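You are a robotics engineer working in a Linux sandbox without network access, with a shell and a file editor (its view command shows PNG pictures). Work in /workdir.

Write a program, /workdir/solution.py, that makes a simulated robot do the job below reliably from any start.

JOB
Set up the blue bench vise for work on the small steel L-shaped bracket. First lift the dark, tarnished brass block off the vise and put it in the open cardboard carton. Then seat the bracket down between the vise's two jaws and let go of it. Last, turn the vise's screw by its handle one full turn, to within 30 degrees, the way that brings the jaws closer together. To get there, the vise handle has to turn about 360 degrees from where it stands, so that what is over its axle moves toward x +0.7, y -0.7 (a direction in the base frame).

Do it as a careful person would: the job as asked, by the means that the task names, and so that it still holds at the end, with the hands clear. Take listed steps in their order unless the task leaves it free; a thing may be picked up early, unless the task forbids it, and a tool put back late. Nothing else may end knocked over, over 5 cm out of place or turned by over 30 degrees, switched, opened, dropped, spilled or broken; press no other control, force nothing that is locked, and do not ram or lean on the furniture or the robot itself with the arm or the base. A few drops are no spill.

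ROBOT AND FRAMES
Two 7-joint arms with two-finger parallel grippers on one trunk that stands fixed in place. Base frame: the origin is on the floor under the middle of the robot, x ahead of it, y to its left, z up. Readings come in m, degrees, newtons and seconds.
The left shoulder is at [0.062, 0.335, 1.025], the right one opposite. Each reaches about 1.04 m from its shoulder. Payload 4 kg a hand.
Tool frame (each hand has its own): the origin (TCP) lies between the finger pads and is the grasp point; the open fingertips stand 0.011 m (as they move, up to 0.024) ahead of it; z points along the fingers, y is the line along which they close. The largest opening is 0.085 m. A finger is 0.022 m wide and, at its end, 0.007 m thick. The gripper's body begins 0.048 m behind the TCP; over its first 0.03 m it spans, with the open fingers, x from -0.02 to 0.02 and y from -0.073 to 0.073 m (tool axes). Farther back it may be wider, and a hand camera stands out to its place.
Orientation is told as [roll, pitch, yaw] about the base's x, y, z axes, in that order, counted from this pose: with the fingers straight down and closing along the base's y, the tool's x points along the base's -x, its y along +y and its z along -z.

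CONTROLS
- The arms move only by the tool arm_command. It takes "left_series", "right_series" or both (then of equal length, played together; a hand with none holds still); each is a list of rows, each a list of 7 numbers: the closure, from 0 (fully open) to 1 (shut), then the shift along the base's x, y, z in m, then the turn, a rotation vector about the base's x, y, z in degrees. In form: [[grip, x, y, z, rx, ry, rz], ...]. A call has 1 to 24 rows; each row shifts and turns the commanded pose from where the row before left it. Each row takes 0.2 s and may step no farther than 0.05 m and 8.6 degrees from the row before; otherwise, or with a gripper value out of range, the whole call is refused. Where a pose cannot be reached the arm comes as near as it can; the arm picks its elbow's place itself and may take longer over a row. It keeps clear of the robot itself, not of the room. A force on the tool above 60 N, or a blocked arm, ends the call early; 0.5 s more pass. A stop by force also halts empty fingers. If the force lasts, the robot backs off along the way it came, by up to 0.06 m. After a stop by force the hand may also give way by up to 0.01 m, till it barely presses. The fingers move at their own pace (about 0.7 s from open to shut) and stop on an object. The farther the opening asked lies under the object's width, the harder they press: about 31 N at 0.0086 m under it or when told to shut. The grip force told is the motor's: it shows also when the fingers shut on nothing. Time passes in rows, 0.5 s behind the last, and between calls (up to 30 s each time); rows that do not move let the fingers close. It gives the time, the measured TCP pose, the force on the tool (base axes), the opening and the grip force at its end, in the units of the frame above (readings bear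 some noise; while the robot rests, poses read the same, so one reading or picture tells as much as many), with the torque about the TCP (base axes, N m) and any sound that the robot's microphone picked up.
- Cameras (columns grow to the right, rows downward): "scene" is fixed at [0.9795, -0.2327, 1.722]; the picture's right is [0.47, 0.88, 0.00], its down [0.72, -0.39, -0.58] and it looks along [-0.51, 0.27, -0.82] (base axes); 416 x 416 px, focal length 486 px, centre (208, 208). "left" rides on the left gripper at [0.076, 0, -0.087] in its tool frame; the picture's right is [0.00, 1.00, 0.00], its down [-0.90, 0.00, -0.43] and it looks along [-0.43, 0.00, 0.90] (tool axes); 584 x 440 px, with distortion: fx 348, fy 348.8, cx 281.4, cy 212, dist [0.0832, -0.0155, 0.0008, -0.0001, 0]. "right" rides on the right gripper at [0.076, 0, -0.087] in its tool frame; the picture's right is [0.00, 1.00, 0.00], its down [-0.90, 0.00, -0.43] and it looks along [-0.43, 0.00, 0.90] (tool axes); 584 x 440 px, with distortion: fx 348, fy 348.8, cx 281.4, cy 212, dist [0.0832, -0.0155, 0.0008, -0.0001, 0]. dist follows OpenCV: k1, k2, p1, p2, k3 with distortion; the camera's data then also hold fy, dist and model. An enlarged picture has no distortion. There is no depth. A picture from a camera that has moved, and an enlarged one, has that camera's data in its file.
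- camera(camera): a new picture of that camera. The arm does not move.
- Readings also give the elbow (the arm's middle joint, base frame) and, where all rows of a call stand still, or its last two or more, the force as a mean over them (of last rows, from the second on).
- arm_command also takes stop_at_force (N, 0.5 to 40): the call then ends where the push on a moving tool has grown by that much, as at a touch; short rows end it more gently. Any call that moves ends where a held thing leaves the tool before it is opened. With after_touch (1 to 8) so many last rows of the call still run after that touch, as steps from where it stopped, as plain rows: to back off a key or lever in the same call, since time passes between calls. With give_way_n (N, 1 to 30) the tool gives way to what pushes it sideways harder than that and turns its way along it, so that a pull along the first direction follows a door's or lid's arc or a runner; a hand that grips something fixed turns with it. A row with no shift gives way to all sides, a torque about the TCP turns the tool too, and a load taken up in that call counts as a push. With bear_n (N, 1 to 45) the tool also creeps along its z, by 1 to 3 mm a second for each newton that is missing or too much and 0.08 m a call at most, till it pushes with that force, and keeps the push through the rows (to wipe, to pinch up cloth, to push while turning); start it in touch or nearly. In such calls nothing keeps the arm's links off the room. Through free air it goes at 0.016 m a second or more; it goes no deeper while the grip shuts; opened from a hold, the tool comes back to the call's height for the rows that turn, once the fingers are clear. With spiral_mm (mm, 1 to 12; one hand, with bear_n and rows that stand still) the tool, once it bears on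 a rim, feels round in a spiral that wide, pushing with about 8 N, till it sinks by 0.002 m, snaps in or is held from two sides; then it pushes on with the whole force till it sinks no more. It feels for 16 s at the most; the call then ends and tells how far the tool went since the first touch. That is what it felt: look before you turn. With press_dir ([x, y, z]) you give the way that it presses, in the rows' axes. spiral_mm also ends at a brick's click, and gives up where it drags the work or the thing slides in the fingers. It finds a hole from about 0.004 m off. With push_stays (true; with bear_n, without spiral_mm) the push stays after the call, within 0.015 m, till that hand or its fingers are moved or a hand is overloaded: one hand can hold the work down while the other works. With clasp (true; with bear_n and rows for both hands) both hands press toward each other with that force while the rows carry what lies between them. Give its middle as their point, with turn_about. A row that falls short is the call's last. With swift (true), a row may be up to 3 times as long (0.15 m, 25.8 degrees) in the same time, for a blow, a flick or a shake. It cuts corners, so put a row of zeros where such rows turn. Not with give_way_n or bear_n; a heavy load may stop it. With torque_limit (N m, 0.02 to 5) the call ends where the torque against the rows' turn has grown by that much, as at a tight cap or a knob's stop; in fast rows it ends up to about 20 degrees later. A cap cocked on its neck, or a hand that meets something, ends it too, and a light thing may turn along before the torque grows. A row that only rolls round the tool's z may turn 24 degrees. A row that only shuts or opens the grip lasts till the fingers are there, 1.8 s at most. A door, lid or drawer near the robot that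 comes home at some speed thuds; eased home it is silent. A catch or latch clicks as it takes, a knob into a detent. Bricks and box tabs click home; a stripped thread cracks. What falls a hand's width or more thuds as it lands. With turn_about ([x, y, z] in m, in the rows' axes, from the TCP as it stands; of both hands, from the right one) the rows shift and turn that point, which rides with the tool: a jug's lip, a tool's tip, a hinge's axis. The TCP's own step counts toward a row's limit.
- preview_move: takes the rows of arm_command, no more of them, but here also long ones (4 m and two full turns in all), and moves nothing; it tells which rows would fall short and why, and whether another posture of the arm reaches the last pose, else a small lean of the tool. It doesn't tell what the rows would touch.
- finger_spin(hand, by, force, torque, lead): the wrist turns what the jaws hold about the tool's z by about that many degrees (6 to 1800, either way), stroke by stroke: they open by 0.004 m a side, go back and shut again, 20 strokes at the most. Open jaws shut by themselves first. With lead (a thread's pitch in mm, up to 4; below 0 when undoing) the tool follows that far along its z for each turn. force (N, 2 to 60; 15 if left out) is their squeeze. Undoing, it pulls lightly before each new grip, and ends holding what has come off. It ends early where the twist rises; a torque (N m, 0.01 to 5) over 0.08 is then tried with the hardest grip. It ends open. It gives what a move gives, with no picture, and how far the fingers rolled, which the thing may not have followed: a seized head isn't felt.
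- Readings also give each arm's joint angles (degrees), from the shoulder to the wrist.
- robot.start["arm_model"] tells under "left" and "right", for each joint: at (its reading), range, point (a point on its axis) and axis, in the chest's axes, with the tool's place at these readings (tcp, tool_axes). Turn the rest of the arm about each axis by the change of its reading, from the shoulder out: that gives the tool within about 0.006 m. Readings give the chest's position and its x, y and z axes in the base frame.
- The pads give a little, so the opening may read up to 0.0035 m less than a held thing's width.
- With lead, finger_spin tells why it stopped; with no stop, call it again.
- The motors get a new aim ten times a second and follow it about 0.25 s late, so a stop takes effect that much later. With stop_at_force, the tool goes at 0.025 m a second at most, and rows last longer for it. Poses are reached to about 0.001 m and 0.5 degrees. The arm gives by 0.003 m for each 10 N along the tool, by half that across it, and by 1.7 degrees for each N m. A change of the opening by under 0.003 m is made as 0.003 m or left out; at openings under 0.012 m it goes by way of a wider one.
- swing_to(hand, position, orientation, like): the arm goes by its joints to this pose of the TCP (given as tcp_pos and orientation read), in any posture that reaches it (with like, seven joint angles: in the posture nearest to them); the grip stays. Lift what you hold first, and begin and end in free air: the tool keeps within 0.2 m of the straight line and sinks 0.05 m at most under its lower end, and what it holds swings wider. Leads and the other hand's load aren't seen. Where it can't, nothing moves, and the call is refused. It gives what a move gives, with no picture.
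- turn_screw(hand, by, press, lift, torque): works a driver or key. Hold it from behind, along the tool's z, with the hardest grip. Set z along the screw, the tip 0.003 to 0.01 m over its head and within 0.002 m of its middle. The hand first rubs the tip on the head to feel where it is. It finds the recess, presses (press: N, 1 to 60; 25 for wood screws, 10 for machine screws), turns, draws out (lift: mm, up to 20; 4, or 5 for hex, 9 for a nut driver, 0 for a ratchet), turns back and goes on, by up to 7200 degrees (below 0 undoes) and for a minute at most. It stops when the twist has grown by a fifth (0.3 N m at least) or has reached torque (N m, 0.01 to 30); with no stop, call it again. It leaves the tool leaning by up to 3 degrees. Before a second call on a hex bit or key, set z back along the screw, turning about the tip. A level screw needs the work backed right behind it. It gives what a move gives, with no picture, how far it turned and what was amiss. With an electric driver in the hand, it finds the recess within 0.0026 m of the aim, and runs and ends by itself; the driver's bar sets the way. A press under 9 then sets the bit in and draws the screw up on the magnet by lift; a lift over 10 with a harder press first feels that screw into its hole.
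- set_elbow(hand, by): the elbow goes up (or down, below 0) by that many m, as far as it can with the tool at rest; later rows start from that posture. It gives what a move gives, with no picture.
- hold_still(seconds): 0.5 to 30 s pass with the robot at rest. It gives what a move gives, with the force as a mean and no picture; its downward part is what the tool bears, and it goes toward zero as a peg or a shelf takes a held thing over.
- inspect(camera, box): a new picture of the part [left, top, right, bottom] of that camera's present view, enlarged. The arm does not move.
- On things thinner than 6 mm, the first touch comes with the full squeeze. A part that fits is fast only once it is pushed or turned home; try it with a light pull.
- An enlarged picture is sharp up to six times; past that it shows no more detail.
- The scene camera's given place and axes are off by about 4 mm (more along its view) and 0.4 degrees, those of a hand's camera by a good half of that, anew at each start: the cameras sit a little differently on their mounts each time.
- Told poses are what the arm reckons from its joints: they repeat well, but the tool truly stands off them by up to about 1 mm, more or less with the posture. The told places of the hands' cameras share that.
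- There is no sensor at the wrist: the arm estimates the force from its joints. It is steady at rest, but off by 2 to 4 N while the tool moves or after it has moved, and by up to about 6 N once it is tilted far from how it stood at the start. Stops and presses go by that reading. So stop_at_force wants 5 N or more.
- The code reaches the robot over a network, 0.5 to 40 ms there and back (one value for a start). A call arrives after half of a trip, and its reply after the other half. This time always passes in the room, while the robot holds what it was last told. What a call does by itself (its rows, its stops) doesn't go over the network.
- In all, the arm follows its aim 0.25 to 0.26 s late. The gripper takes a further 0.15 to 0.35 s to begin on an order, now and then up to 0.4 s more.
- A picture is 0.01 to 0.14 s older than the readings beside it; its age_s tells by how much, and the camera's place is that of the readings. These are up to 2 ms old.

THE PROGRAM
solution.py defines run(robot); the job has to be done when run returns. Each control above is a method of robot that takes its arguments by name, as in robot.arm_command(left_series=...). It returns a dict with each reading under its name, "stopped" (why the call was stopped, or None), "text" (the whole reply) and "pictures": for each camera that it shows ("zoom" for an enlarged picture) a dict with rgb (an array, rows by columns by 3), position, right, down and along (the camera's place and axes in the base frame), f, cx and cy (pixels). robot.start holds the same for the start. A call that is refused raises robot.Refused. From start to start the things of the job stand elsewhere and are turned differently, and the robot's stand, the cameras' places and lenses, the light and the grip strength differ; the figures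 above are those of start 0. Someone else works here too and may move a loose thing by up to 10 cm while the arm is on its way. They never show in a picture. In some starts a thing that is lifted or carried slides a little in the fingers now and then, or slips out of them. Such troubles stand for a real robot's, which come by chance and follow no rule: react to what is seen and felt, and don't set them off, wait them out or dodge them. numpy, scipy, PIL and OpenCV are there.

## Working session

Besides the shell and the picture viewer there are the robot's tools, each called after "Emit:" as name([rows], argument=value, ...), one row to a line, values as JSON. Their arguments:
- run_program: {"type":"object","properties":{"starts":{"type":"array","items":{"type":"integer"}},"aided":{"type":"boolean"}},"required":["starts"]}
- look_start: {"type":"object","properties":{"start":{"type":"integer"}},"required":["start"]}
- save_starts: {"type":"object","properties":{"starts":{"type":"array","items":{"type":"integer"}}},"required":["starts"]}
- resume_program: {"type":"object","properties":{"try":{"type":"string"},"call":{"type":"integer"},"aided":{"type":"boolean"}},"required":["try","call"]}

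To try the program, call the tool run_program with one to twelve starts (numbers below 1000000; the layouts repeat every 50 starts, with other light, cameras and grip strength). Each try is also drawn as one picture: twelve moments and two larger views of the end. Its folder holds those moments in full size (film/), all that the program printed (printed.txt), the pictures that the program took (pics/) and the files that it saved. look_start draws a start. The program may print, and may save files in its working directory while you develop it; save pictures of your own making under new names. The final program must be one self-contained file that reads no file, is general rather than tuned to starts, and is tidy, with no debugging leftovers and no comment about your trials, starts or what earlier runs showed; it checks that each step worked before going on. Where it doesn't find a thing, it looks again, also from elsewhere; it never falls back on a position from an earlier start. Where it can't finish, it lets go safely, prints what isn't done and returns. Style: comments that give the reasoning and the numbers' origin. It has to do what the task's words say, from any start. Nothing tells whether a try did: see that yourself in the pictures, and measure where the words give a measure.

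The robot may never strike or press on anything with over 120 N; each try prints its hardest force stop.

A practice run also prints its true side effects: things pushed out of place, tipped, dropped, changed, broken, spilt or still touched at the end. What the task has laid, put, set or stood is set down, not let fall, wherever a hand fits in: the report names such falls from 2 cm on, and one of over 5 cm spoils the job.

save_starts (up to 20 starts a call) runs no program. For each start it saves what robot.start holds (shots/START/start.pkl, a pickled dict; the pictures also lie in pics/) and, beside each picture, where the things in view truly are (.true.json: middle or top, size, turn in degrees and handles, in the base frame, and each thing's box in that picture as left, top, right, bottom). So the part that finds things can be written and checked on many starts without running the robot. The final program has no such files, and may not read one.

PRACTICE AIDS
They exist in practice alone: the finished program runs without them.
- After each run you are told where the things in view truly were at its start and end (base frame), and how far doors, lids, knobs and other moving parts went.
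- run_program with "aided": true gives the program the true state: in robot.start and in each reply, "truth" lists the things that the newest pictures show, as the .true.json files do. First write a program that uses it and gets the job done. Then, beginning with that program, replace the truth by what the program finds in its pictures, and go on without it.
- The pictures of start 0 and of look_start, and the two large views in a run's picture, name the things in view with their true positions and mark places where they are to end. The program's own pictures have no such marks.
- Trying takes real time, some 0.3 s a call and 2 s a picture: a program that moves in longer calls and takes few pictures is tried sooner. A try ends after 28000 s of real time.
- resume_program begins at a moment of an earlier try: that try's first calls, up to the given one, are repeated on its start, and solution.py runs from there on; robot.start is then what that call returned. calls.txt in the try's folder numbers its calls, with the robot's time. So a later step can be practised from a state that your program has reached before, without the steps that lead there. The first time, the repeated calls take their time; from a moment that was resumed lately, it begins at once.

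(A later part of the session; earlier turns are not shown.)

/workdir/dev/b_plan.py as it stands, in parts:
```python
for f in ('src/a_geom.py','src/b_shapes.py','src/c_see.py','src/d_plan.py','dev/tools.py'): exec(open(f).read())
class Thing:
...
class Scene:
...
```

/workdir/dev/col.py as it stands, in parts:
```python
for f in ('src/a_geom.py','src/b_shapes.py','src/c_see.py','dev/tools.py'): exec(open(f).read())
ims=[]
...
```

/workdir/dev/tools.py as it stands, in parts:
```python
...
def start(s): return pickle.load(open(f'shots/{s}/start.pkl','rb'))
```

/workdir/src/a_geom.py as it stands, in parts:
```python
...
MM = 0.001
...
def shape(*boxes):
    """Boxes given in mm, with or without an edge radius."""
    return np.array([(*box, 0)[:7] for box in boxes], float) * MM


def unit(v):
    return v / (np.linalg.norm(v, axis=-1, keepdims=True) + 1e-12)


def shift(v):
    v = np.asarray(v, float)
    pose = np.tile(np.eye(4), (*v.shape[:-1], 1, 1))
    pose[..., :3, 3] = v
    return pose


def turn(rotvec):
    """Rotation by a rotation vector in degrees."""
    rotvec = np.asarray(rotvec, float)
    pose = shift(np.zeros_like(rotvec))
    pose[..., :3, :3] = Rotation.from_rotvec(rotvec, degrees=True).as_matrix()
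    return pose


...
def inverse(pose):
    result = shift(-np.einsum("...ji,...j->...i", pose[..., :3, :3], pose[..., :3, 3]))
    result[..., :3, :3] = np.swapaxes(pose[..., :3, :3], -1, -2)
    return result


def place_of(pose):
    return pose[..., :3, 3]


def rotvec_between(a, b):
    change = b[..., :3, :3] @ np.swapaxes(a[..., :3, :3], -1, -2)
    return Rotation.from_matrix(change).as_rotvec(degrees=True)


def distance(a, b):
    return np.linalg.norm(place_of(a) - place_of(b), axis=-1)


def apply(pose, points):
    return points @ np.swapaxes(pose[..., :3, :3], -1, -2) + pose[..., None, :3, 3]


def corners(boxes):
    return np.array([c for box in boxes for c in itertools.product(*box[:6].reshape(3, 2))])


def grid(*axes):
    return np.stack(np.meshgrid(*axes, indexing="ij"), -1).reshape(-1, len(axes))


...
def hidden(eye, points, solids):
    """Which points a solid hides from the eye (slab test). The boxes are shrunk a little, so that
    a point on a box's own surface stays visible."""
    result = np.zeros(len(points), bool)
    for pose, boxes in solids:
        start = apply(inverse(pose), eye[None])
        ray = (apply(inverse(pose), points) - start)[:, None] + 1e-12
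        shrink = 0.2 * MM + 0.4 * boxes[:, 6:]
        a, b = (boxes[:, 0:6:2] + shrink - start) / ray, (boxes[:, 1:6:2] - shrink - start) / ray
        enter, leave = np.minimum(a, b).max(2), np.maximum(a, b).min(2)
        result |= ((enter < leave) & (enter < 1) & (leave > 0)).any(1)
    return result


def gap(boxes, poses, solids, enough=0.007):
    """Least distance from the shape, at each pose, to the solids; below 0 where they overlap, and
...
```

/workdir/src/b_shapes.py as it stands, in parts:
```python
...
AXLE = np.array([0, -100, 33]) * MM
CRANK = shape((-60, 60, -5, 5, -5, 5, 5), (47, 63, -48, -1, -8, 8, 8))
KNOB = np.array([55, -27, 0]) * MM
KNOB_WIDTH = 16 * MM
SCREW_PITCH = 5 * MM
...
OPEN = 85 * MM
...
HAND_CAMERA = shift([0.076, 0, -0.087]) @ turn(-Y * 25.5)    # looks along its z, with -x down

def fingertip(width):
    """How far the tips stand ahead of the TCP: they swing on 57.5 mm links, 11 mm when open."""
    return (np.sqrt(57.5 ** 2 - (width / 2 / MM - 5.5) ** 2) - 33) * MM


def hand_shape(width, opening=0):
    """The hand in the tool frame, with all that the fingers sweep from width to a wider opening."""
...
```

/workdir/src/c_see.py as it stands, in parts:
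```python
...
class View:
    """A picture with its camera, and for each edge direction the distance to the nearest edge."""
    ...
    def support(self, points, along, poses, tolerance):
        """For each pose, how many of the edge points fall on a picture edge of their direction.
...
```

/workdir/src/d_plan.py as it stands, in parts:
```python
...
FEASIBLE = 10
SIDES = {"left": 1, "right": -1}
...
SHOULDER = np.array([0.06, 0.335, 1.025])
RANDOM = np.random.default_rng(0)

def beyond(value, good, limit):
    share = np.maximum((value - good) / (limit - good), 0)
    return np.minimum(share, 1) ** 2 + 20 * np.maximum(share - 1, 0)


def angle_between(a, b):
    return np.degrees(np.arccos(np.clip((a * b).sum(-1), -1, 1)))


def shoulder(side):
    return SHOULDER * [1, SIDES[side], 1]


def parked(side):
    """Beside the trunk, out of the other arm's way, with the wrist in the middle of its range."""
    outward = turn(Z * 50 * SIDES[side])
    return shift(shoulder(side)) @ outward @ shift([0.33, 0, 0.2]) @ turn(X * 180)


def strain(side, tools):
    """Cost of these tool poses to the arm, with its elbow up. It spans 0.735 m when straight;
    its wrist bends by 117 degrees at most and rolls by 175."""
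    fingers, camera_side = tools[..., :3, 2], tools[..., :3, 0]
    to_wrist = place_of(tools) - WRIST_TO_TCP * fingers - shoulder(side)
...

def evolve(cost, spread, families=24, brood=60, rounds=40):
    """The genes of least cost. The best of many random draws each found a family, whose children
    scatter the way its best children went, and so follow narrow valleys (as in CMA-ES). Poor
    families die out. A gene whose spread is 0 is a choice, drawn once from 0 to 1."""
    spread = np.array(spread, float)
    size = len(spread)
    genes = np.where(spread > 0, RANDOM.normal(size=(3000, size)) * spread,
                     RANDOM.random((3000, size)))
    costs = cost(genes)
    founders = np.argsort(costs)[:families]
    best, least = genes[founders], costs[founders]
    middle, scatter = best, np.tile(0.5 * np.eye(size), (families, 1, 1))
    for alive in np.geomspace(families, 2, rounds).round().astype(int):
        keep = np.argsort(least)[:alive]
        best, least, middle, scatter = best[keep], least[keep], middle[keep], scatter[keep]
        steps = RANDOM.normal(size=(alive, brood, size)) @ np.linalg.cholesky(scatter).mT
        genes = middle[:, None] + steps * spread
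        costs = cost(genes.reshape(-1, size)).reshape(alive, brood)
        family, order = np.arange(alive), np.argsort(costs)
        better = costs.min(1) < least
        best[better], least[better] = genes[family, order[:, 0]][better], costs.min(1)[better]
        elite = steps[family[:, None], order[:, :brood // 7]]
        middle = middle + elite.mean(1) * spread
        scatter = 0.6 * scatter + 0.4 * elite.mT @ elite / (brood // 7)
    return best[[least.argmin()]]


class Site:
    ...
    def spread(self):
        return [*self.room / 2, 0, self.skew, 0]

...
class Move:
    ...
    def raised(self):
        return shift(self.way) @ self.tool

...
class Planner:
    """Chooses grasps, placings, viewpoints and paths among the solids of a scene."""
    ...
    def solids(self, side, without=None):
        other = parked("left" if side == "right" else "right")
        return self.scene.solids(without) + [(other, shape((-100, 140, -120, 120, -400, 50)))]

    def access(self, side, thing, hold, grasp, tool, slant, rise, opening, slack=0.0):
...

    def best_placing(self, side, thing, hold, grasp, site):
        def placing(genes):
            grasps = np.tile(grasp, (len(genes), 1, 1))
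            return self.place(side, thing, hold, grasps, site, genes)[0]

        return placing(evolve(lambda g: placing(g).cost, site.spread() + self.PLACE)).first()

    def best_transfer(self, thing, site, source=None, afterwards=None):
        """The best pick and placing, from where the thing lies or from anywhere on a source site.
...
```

View /workdir/dev/m.png

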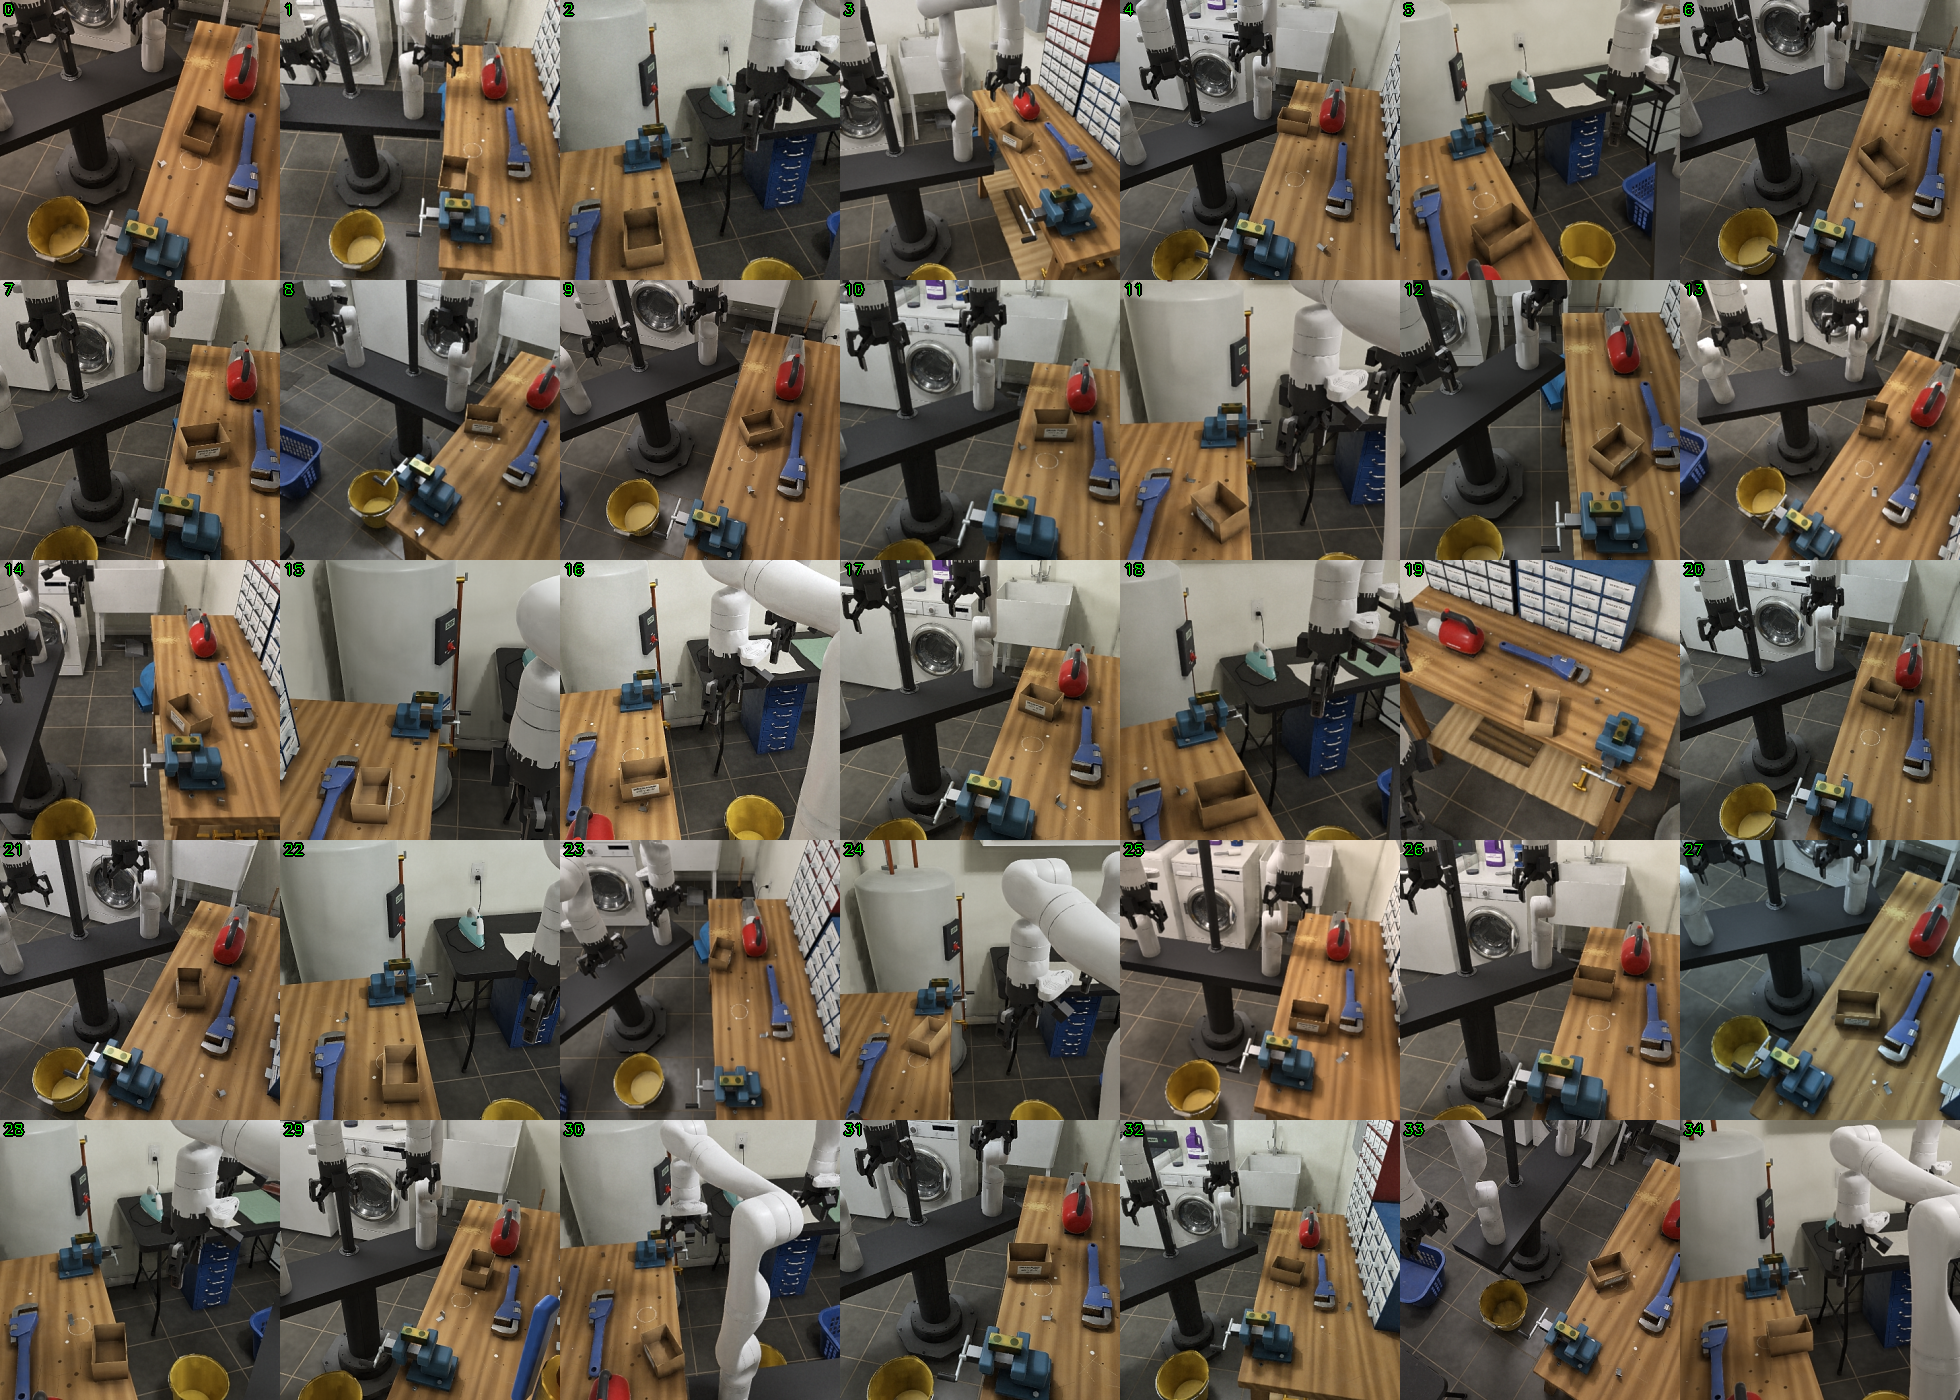

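```bash
cd /workdir; python - <<'EOF'
s=open('src/a_geom.py').read()
s=s.replace('''def apply(pose''','''def angle_between(a, b):
    return np.degrees(np.arccos(np.clip((a * b).sum(-1), -1, 1)))


def line(a, b, step, wind=0):
    """Poses from after a up to b, at most step and 8 degrees apart (a row may turn 8.6). The
    tool's z swings the shortest way, and the tool rolls about it, with wind extra turns."""
    swing = unit(np.cross(a[:3, 2], b[:3, 2])) * angle_between(a[:3, 2], b[:3, 2])
    rest = inverse(turn(swing) @ a) @ b
    roll = np.degrees(np.arctan2(rest[1, 0], rest[0, 0])) + 360 * wind
    count = 1 + int(max(distance(a, b) / step, np.linalg.norm([*swing, roll]) / 8))
    shares = np.arange(1, count + 1)[:, None] / count
    poses = turn(shares * swing) @ a @ turn(shares * roll * Z)
    poses[:, :3, 3] = place_of(a) + shares * (place_of(b) - place_of(a))
    return poses


def apply(pose''',1)
s=s.replace('''    """Which points a solid hides from the eye (slab test). The boxes are shrunk a little, so that
    a point on a box's own surface stays visible."""''','''    """Which points a solid hides from the eye, or each from its own eye (slab test). The boxes are
    shrunk a little, so that a point on a box's own surface stays visible."""''')
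s=s.replace('''        start = apply(inverse(pose), eye[None])
        ray = (apply(inverse(pose), points) - start)[:, None] + 1e-12''','''        start = apply(inverse(pose), eye.reshape(-1, 3))[:, None]
        ray = apply(inverse(pose), points)[:, None] - start + 1e-12''')
open('src/a_geom.py','w').write(s)
s=open('src/d_plan.py').read()
s=s.replace('''def angle_between(a, b):
    return np.degrees(np.arccos(np.clip((a * b).sum(-1), -1, 1)))


''','')
s=s.replace('''def shoulder(side):''','''def other_side(side):
    return "left" if side == "right" else "right"


def shoulder(side):''')
s=s.replace('''        other = parked("left" if side == "right" else "right")
        return self.scene.solids(without) + [(other, shape((-100, 140, -120, 120, -400, 50)))]
''','''        idle_hand = parked(other_side(side)), shape((-100, 140, -120, 120, -400, 50))
        return self.scene.solids(without) + [idle_hand]
''')
s=s.replace('''    def best_placing(self, side, thing, hold, grasp, site):
        def placing(genes):
            grasps = np.tile(grasp, (len(genes), 1, 1))
            return self.place(side, thing, hold, grasps, site, genes)[0]

        return placing(evolve(lambda g: placing(g).cost, site.spread() + self.PLACE)).first()
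''','''    def best_placing(self, side, thing, hold, grasp, site, now):
        """The best placing with the grasp as it is; of like ones, the nearest to the tool now."""
        def placing(genes):
            return self.place(side, thing, hold, np.tile(grasp, (len(genes), 1, 1)), site, genes)[0]

        def cost(genes):
            move = placing(genes)
            return move.cost + detour(now, move.raised())

        return placing(evolve(cost, site.spread() + self.PLACE)).first()
''')
s=s.replace('''def evolve(''','''def detour(a, b):
    return 4 * distance(a, b) + np.linalg.norm(rotvec_between(a, b), axis=-1) / 90


def evolve(''')
s+='''
    def free_air(self, side, tools, hand, without=None):
        """Cost of passing near things: 25 mm cover what a moving arm cuts off its corners."""
        room = gap(hand, tools, self.solids(side, without), enough=25 * MM)
        return (2 * beyond(room, 25 * MM, 4 * MM)
                + self.scene.clutter.cost(apply(tools, corners(hand)) - Z * 15 * MM))

    def best_view(self, points, away, direction, hands, without=None):
        """The hand and tool pose whose camera shows these points best, from about that far away
        and in about that direction. Hands holds the present poses of those that may look."""
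        target = points.mean(0)

        def viewing(genes):
            # The target sits a little above the picture's middle, clear of the fingers.
            cameras = shift(target) @ turn(np.c_[genes[:, :2], np.zeros(len(genes))])
            cameras = cameras @ turn(np.outer(genes[:, 2], Z)) @ turn(X * 180)
            return cameras @ shift(np.outer(away + genes[:, 3], [-0.1, 0, -1]))

        def cost(genes, side):
            cameras = viewing(genes)
            tools = cameras @ inverse(HAND_CAMERA)
            unseen = hidden(np.repeat(place_of(cameras), len(points), 0),
                            np.tile(points, (len(genes), 1)), self.scene.solids(without))
            return (2 * strain(side, tools) + self.free_air(side, tools, hand_shape(OPEN))
                    + 2 * beyond(angle_between(cameras[:, :3, 2], direction), 0, 60)
                    + beyond(np.abs(genes[:, 3]), 0, away / 2) + 0.1 * detour(hands[side], tools)
                    + 5 * unseen.reshape(len(genes), -1).mean(1))

        found = [(side, evolve(lambda g: cost(g, side), [25, 25, 90, away / 5], 6, 40, 15))
                 for side in hands]
        side, genes = min(found, key=lambda pair: cost(pair[1], pair[0])[0])
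        return side, viewing(genes)[0] @ inverse(HAND_CAMERA)

    def paths(self, side, start, goal, hand, without):
        """Ways from start to goal, best first, each with its cost of passing near things. They
        run straight, or higher, or drawn in toward the shoulder, and roll either way round."""
        top = max(start[2, 3], goal[2, 3])
        ways = []
        for wind, lift, level, draw in itertools.product(
                (0, -1, 1), (0, 0.02, 0.05, 0.1, 0.18), (False, True), (0, 0.06, 0.15)):
            a, b = (shift(Z * (lift + level * (top - end[2, 3]))
                          + draw * unit((shoulder(side) - place_of(end)) * [1, 1, 0])) @ end
                    for end in (start, goal))
            # The pause at each corner lets the arm, which lags by a row, get there.
            poses = np.vstack([line(start, a, STRIDE), a[None], line(a, b, STRIDE, wind), b[None],
                               line(b, goal, STRIDE)])
            near = self.free_air(side, poses, hand, without)
            cost = near + strain(side, poses)
            ways.append((cost.max() + 2 * cost.mean() + 0.05 * len(poses), near.max(), poses))
        return [way[1:] for way in sorted(ways, key=lambda way: way[0])]

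    def best_cranking(self, side, angles):
        """The tool pose that holds the knob, relative to the knob's place. The tool keeps its
        orientation while the knob turns between the pads, and leans to stay clear of the bar."""
        hand = hand_shape(KNOB_WIDTH, KNOB_WIDTH + 24 * MM)
        vise = self.scene.vise.pose
        swept = (vise @ shift(AXLE), shape((-60, 60, -5, 5, -60, 60)))
        solids = self.solids(side, self.scene.crank) + [swept]

        def holding(genes):
            # The pads' middle lies 5 mm ahead of the TCP.
            return (turn(np.outer(genes[:, 0], Y)) @ turn(np.outer(230 + genes[:, 1], X))
                    @ turn(np.outer(genes[:, 2] - 90, Z)) @ shift(-5 * MM * Z))

        def cost(genes):
            tools = (knob_places(vise, angles)[:, None] @ holding(genes)).reshape(-1, 4, 4)
            each = strain(side, tools) + 2 * beyond(gap(hand, tools, solids), 6 * MM, 2 * MM)
            each += self.scene.clutter.cost(apply(tools, corners(hand)))
            return (each.reshape(len(angles), -1).max(0)
                    + beyond(np.abs(genes), 0, np.array([45, 30, 1e-3])).sum(1))

        genes = evolve(cost, [15, 10, 1e-9], 4, 30, 12)
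        return cost(genes)[0], holding(genes)[0]
'''
s=s.replace("RANDOM = np.random","STRIDE = 0.025    # of a row in free air: 0.125 m/s\nRANDOM = np.random")
# simplify the crank genes
s=s.replace('''                    @ turn(np.outer(genes[:, 2] - 90, Z)) @ shift(-5 * MM * Z))''','''                    @ turn(-90 * Z) @ shift(-5 * MM * Z))''').replace("np.array([45, 30, 1e-3])","np.array([45, 30])").replace("[15, 10, 1e-9]","[15, 10]")
open('src/d_plan.py','w').write(s)
s=open('src/b_shapes.py').read()
s=s.replace("KNOB = np.array([55, -27, 0]) * MM","KNOB = np.array([55, -32, 0]) * MM    # where to hold it: the fingertips then miss the bar by 6 mm")
s=s.replace('''def fingertip(''','''def crank_poses(vise, angles):
    """A positive angle turns the top of the crank to the right and draws the jaw in."""
    return (vise @ shift(AXLE + np.multiply.outer(angles / 360 * SCREW_PITCH, Y))
            @ turn(np.multiply.outer(angles, Y)))


def knob_places(vise, angles):
    """Poses at the knob that keep the vise's orientation."""
    return crank_poses(vise, angles) @ shift(KNOB) @ turn(np.multiply.outer(-angles, Y))


def fingertip(''')
open('src/b_shapes.py','w').write(s)
EOF
cat > src/e_arms.py <<'EOF'


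# ---------------------------------------------------------------- the robot

class Failed(Exception):
    """A step did not work; whoever catches this looks again and has another go."""


class Lost(Failed):
    """The thing is no longer between the fingers."""


class Arms:
    """The robot's controls in terms of poses."""

    def __init__(self, robot):
        self.robot, self.readings = robot, robot.start
        self.closure = dict.fromkeys(SIDES, 0.0)
        self.mount_error = {side: mount_error(View(robot.start["pictures"][side]), self.pose(side))
                            for side in SIDES}

    def pose(self, side):
        pose = shift(self.readings[side + "_tcp_pos"])
        angles = Rotation.from_euler("xyz", self.readings[side + "_orientation"], degrees=True)
        pose[:3, :3] = angles.as_matrix() @ np.diag([-1, 1, -1])
        return pose

    def width(self, side):
        return float(np.clip(self.readings[side + "_gripper_width"], 0, OPEN))

    def rows(self, side, poses):
        poses = np.vstack([self.pose(side)[None], poses])
        return np.c_[np.full(len(poses) - 1, self.closure[side]), np.diff(place_of(poses), axis=0),
                     rotvec_between(poses[:-1], poses[1:])].tolist()

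    def reaches(self, side, poses):
        # A preview takes 24 rows at most, but long ones.
        picked = np.unique(np.linspace(0, len(poses) - 1, 24).round().astype(int))
        reply = self.robot.preview_move(**{side + "_series": self.rows(side, poses[picked])})
        return "fall short" not in reply["text"]

    def follow(self, side, poses, **guard):
        """Move through the poses. Tells whether something stopped the hand."""
        rows = self.rows(side, poses)
        for i in range(0, len(rows), 24):
            self.readings = self.robot.arm_command(**{side + "_series": rows[i:i + 24]}, **guard)
            if self.readings["stopped"]:
                return True
        return False

    def go(self, side, goal, step=STRIDE, **guard):
        return self.follow(side, line(self.pose(side), goal, step), **guard)

    def open_to(self, side, width):
        closure = 1 - width / OPEN
        if closure != self.closure[side]:
            self.closure[side] = closure
            self.follow(side, self.pose(side)[None])

    def view(self, camera, box=None):
        if box is None:
            reply = self.robot.camera(camera=camera)
        else:
            reply = self.robot.inspect(camera=camera, box=box)
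        picture, = reply["pictures"].values()
        if camera not in SIDES:
            return View(picture)
        tool = self.pose(camera)
        return View(picture, tool[:3, :3] @ self.mount_error[camera],
                    [(tool, hand_shape(self.width(camera))[:9])])
EOF
cat >> src/c_see.py <<'EOF'


def mount_error(view, tool):
    """How far a hand camera truly sits from its told place, in the tool's axes, judged by where it
    shows the open pads. Their edges (mm): the grey side strip's four, and the rubber's far two."""
    ends = np.array([((11.7, 43.7, -27.4), (11.7, 43.7, 6.6)), ((11.7, 49, -27.4), (11.7, 49, 6.6)),
                     ((11.7, 43.7, -27.4), (11.7, 49, -27.4)), ((11.7, 43.7, 6.6), (11.7, 49, 6.6)),
                     ((-10.3, 42.5, -27.4), (-10.3, 42.5, 7)), ((-7, 42.5, 10), (9, 42.5, 10))]) * MM
    ends = np.vstack([ends, ends * [1, -1, 1]])
    points = np.linspace(ends[:, 0], ends[:, 1], 17)[1::2].reshape(-1, 3)
    along = np.tile(unit(ends[:, 1] - ends[:, 0]), (8, 1))
    offset = np.zeros(3)
    for step, tolerance in ((1.2 * MM, 0.8 * MM), (0.2 * MM, 0.2 * MM)):
        offsets = offset + grid(*[np.arange(-7, 8) * step] * 3)
        offset = offsets[view.support(points, along, tool @ shift(offsets), tolerance).argmax()]
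    return -offset
EOF
cat > src/g_job.py <<'EOF'


# ---------------------------------------------------------------- the job

TOUCH = 7     # N: the force reading wanders by up to 4 N while the arm moves


class Job:
    def __init__(self, robot):
        self.arms = Arms(robot)
        self.scene = Scene(self.arms)
        self.planner = Planner(self.scene)
        self.active = None     # the hand that is away from its parking place
        self.held = None       # the thing in that hand, and how the hand holds it
        self.hold = self.grasp = None

    # Moving about

    def travel(self, side, goal):
        """Through free air, with whatever the hand holds; the other hand makes room first."""
        if self.active not in (None, side):
            self.park(self.active)
        self.active = side
        hand = hand_shape(self.arms.width(side))
        if self.held:
            points = apply(inverse(self.grasp), corners(self.held.boxes))
            hand = np.vstack([hand, np.r_[np.c_[points.min(0), points.max(0)].ravel(), 0]])
        ways = self.planner.paths(side, self.arms.pose(side), goal, hand, self.held)
        near, poses = next((way for way in ways[:8] if self.arms.reaches(side, way[1])), ways[0])
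        # Where it may brush something the hand goes guarded, which also makes it slow.
        self.arms.follow(side, poses, **({"stop_at_force": 15} if near > 2 else {}))
        self.check_hold()
        now = self.arms.pose(side)
        if distance(now, goal) > 8 * MM or np.linalg.norm(rotvec_between(now, goal)) > 5:
            raise Failed("the arm did not get where it was sent")

    def park(self, side):
        self.travel(side, parked(side))
        self.active = None

    def check_hold(self):
        if self.held and ("left the" in (self.arms.readings["stopped"] or "")
                          or self.arms.width(self.active) < self.hold.width - 5 * MM):
            thing, self.held = self.held, None
            thing.pose = self.arms.pose(self.active) @ inverse(self.grasp)
            raise Lost(f"the {thing.name} is not in the fingers")

    def advance(self, side, goal, step=5 * MM):
        """Guarded, so slowly. Gives how far the hand stopped short."""
        self.arms.go(side, goal, step, stop_at_force=TOUCH)
        return distance(self.arms.pose(side), goal)

    def withdraw(self, side, way):
        self.arms.go(side, shift(way) @ self.arms.pose(side), 10 * MM, stop_at_force=20)

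    # Looking

    def look_at(self, points, away, direction=-Z, without=None):
        hands = {side: self.arms.pose(side) for side in ([self.active] if self.held else SIDES)}
        side, tool = self.planner.best_view(points, away, direction, hands, without)
        self.travel(side, tool)
        if not self.held:
            self.arms.open_to(side, OPEN)
        return side

    def locate(self, thing):
        """Find the thing with a hand camera: where it was last, else where the scene camera sees
        it, else along the bench; from above at first, then from other sides."""
        def leads():
            if thing.pose is not None:
                yield thing.pose, 0.27, -Z
            if self.scene.find(thing, "scene"):
                yield thing.pose, 0.27, -Z
            for direction in (-Z, *unit(RANDOM.normal(size=(2, 3)) * [0.4, 0.4, 0] - Z)):
                for place in self.scene.places_to_search(thing):
                    yield place, 0.35, direction

        for pose, away, direction in leads():
            try:
                side = self.look_at(apply(pose, thing.corners), away, direction, thing)
            except Lost:
                raise
            except Failed:
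                continue
            if self.scene.find(thing, side):
                return
        raise LookupError(f"the {thing.name} can't be found")

    # Picking up and laying down

    def pick_up(self, thing, pick):
        side, planned = pick.side, thing.pose
        self.travel(side, pick.raised())
        self.arms.open_to(side, OPEN)
        if not self.scene.find(thing, side):
            raise Failed(f"the {thing.name} is not where it was")
        if detour(planned, thing.pose) > 0.12:    # some 10 mm and 7 degrees
            raise Failed(f"the {thing.name} lies otherwise than it seemed")
        tool = thing.pose @ inverse(planned) @ pick.tool
        self.arms.open_to(side, pick.hold.wide)
        self.arms.go(side, shift(pick.way) @ tool)
        if self.advance(side, tool) > 3 * MM:
            self.withdraw(side, pick.way)
            raise Failed(f"the hand met something on its way to the {thing.name}")
        self.arms.open_to(side, 0)
        if abs(self.arms.width(side) - pick.hold.width) > 5 * MM:
            self.arms.open_to(side, max(pick.hold.wide, self.arms.width(side) + 8 * MM))
            self.withdraw(side, pick.way)
            raise Failed(f"the fingers did not close on the {thing.name} as planned")
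        self.held, self.hold = thing, pick.hold
        self.grasp = pick.grasp @ inverse(tool) @ self.arms.pose(side)
        self.withdraw(side, pick.way)
        self.check_hold()

    def set_down(self, place):
        """Lower the held thing until it touches, and let go only then."""
        side = place.side
        self.arms.go(side, place.raised())
        # The last stretch is straight down, in short rows for a gentle stop, to 8 mm below.
        short = self.advance(side, shift(place.way * 0.08) @ place.tool)
        if short < 3 * MM:
            short = self.advance(side, shift(-8 * MM * Z) @ place.tool, 1.5 * MM) - 8 * MM
        else:
            short += 0.08 * np.linalg.norm(place.way)
        self.check_hold()
        if not (self.arms.readings["stopped"] and short < 9 * MM):
            self.arms.go(side, place.raised(), 10 * MM)
            raise Failed(f"the {self.held.name} did not touch down where it should")
        self.let_go(place.way)

    def let_go(self, way):
        side = self.active
        self.held.pose = self.arms.pose(side) @ inverse(self.grasp)
        self.held = None
        self.arms.open_to(side, self.hold.loose)
        self.withdraw(side, way)
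        self.arms.open_to(side, OPEN)

    def lay_down(self, place, site):
        """Over the site, look afresh at it and at the thing in the fingers, as either may have
        shifted, and plan anew; go down once that plan starts where the hand is."""
        side, thing = place.side, self.held
        for _ in range(5):
            try:
                self.travel(side, place.raised())
                self.grasp = self.scene.find_in_hand(thing, side, self.hold, self.grasp)
                if self.grasp is None:
                    thing.pose, self.held = place.raised() @ inverse(place.grasp), None
                    raise Lost(f"the {thing.name} does not show between the fingers")
                if site.owner and not self.scene.find(site.owner, side, thing):
                    self.locate(site.owner)
                now = self.arms.pose(side)
                place = self.planner.best_placing(side, thing, self.hold, self.grasp, site, now)
                if place.cost > FEASIBLE:
                    return False
                if detour(now, place.raised()) < 0.25:    # some 25 mm and 14 degrees
                    self.set_down(place)
                    return True
            except Lost:
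                raise
            except Failed as trouble:
                print(f"Trying again: {trouble}.")
        return False

    def lay_aside(self):
        """Put the held thing on a free part of the bench."""
        side, bench = self.active, self.scene.bench()
        place = self.planner.best_placing(side, self.held, self.hold, self.grasp, bench,
                                          self.arms.pose(side))
        if not self.lay_down(place, bench):
            raise LookupError(f"there is no place for the {self.held.name}")

    def plan(self, thing, site):
        """The grasp that can pick the thing up may not fit into the site. Then it goes to a spot
        on the bench first, from which either hand takes it the better way."""
        def cost(plan):
            return sum(move.cost for move in plan)

        direct = self.planner.best_transfer(thing, site)
        if cost(direct) > 3.5:
            bench = self.scene.bench()
            second = self.planner.best_transfer(thing, site, source=bench)
            first = self.planner.best_transfer(thing, bench, afterwards=second[0])
            if max(cost(first), cost(second)) + 1.5 < cost(direct):
                return *first, bench
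        return *direct, site

    def bring(self, thing, site):
        fresh = False
        for _ in range(12):
            try:
                if not (fresh and self.scene.find(thing, self.active)):
                    self.locate(thing)
                fresh = True
                if site.has(thing):
                    return
                pick, place, target = self.plan(thing, site)
                if pick.cost > FEASIBLE:
                    fresh = False
                    raise Failed(f"no grasp reaches the {thing.name}")
                self.pick_up(thing, pick)
                if not self.lay_down(place, target):
                    self.lay_aside()
            except Failed as trouble:
                print(f"Trying again: {trouble}.")
                if self.active and not self.held:
                    self.arms.open_to(self.active, OPEN)
        raise LookupError(f"the {thing.name} could not be put in its place")

    # The screw

    def turn_screw(self):
        scene, arms = self.scene, self.arms
        side = self.look_at(apply(scene.crank.pose, scene.crank.corners), 0.27, without=scene.crank)
        angle = scene.find_crank(side, 0)
        goal = angle + 360
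        for _ in range(8):
            if abs(goal - angle) < 10:
                return
            angles = np.linspace(angle, goal, 9)
            (_, holding), side = min((self.planner.best_cranking(side, angles), side) for side in SIDES)
            way = 0.05 * (scene.vise.pose @ holding)[:3, :3] @ -Z
            self.travel(side, shift(way) @ knob_places(scene.vise.pose, angle) @ holding)
            angle = scene.find_crank(side, angle)
            angle = self.crank(side, holding, angle, goal)
            arms.open_to(side, KNOB_WIDTH + 24 * MM)
            self.withdraw(side, way)
            arms.open_to(side, OPEN)
            angle = scene.find_crank(side, angle)
        raise LookupError(f"the screw is {goal - angle:.0f} degrees short of its turn")

    def crank(self, side, holding, angle, goal):
        """Take the knob and lead it round. Gives the angle up to which the hand had it."""
        vise, arms = self.scene.vise.pose, self.arms
        arms.open_to(side, KNOB_WIDTH + 24 * MM)
        if self.advance(side, knob_places(vise, angle) @ holding) > 3 * MM:
            return angle
        arms.open_to(side, 0)
        while angle != goal and abs(arms.width(side) - KNOB_WIDTH) < 3 * MM:
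            end = np.clip(goal, angle - 60, angle + 60)
            if arms.follow(side, knob_places(vise, np.linspace(angle, end, 9)[1:]) @ holding):
                break
            angle = end
        return angle

    # All of it

    def work(self, to_do):
        scene = self.scene
        self.locate_vise()
        self.locate(scene.carton)
        scene.find(scene.bracket, "scene")
        self.bring(scene.block, scene.in_carton)
        to_do.pop(0)
        self.bring(scene.bracket, scene.in_vise)
        to_do.pop(0)
        self.turn_screw()
        to_do.pop(0)

    def locate_vise(self):
        self.scene.find(self.scene.vise, "scene")
        for side in SIDES:
            self.park(side)
        self.locate(self.scene.vise)

    def finish(self):
        if self.held:
            self.advance(self.active, shift(-0.3 * Z) @ self.arms.pose(self.active))
            self.let_go(0.06 * Z)
        if self.active:
            self.park(self.active)


def run(robot):
    to_do = ["put the block in the carton", "seat the bracket in the vise", "turn the screw"]
    job = Job(robot)
    try:
        job.work(to_do)
    except (LookupError, Failed, robot.Refused) as trouble:
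        print(f"Stopped: {trouble}. Not done: {'; '.join(to_do)}.")
    job.finish()
EOF
```

```text
(no output)
```

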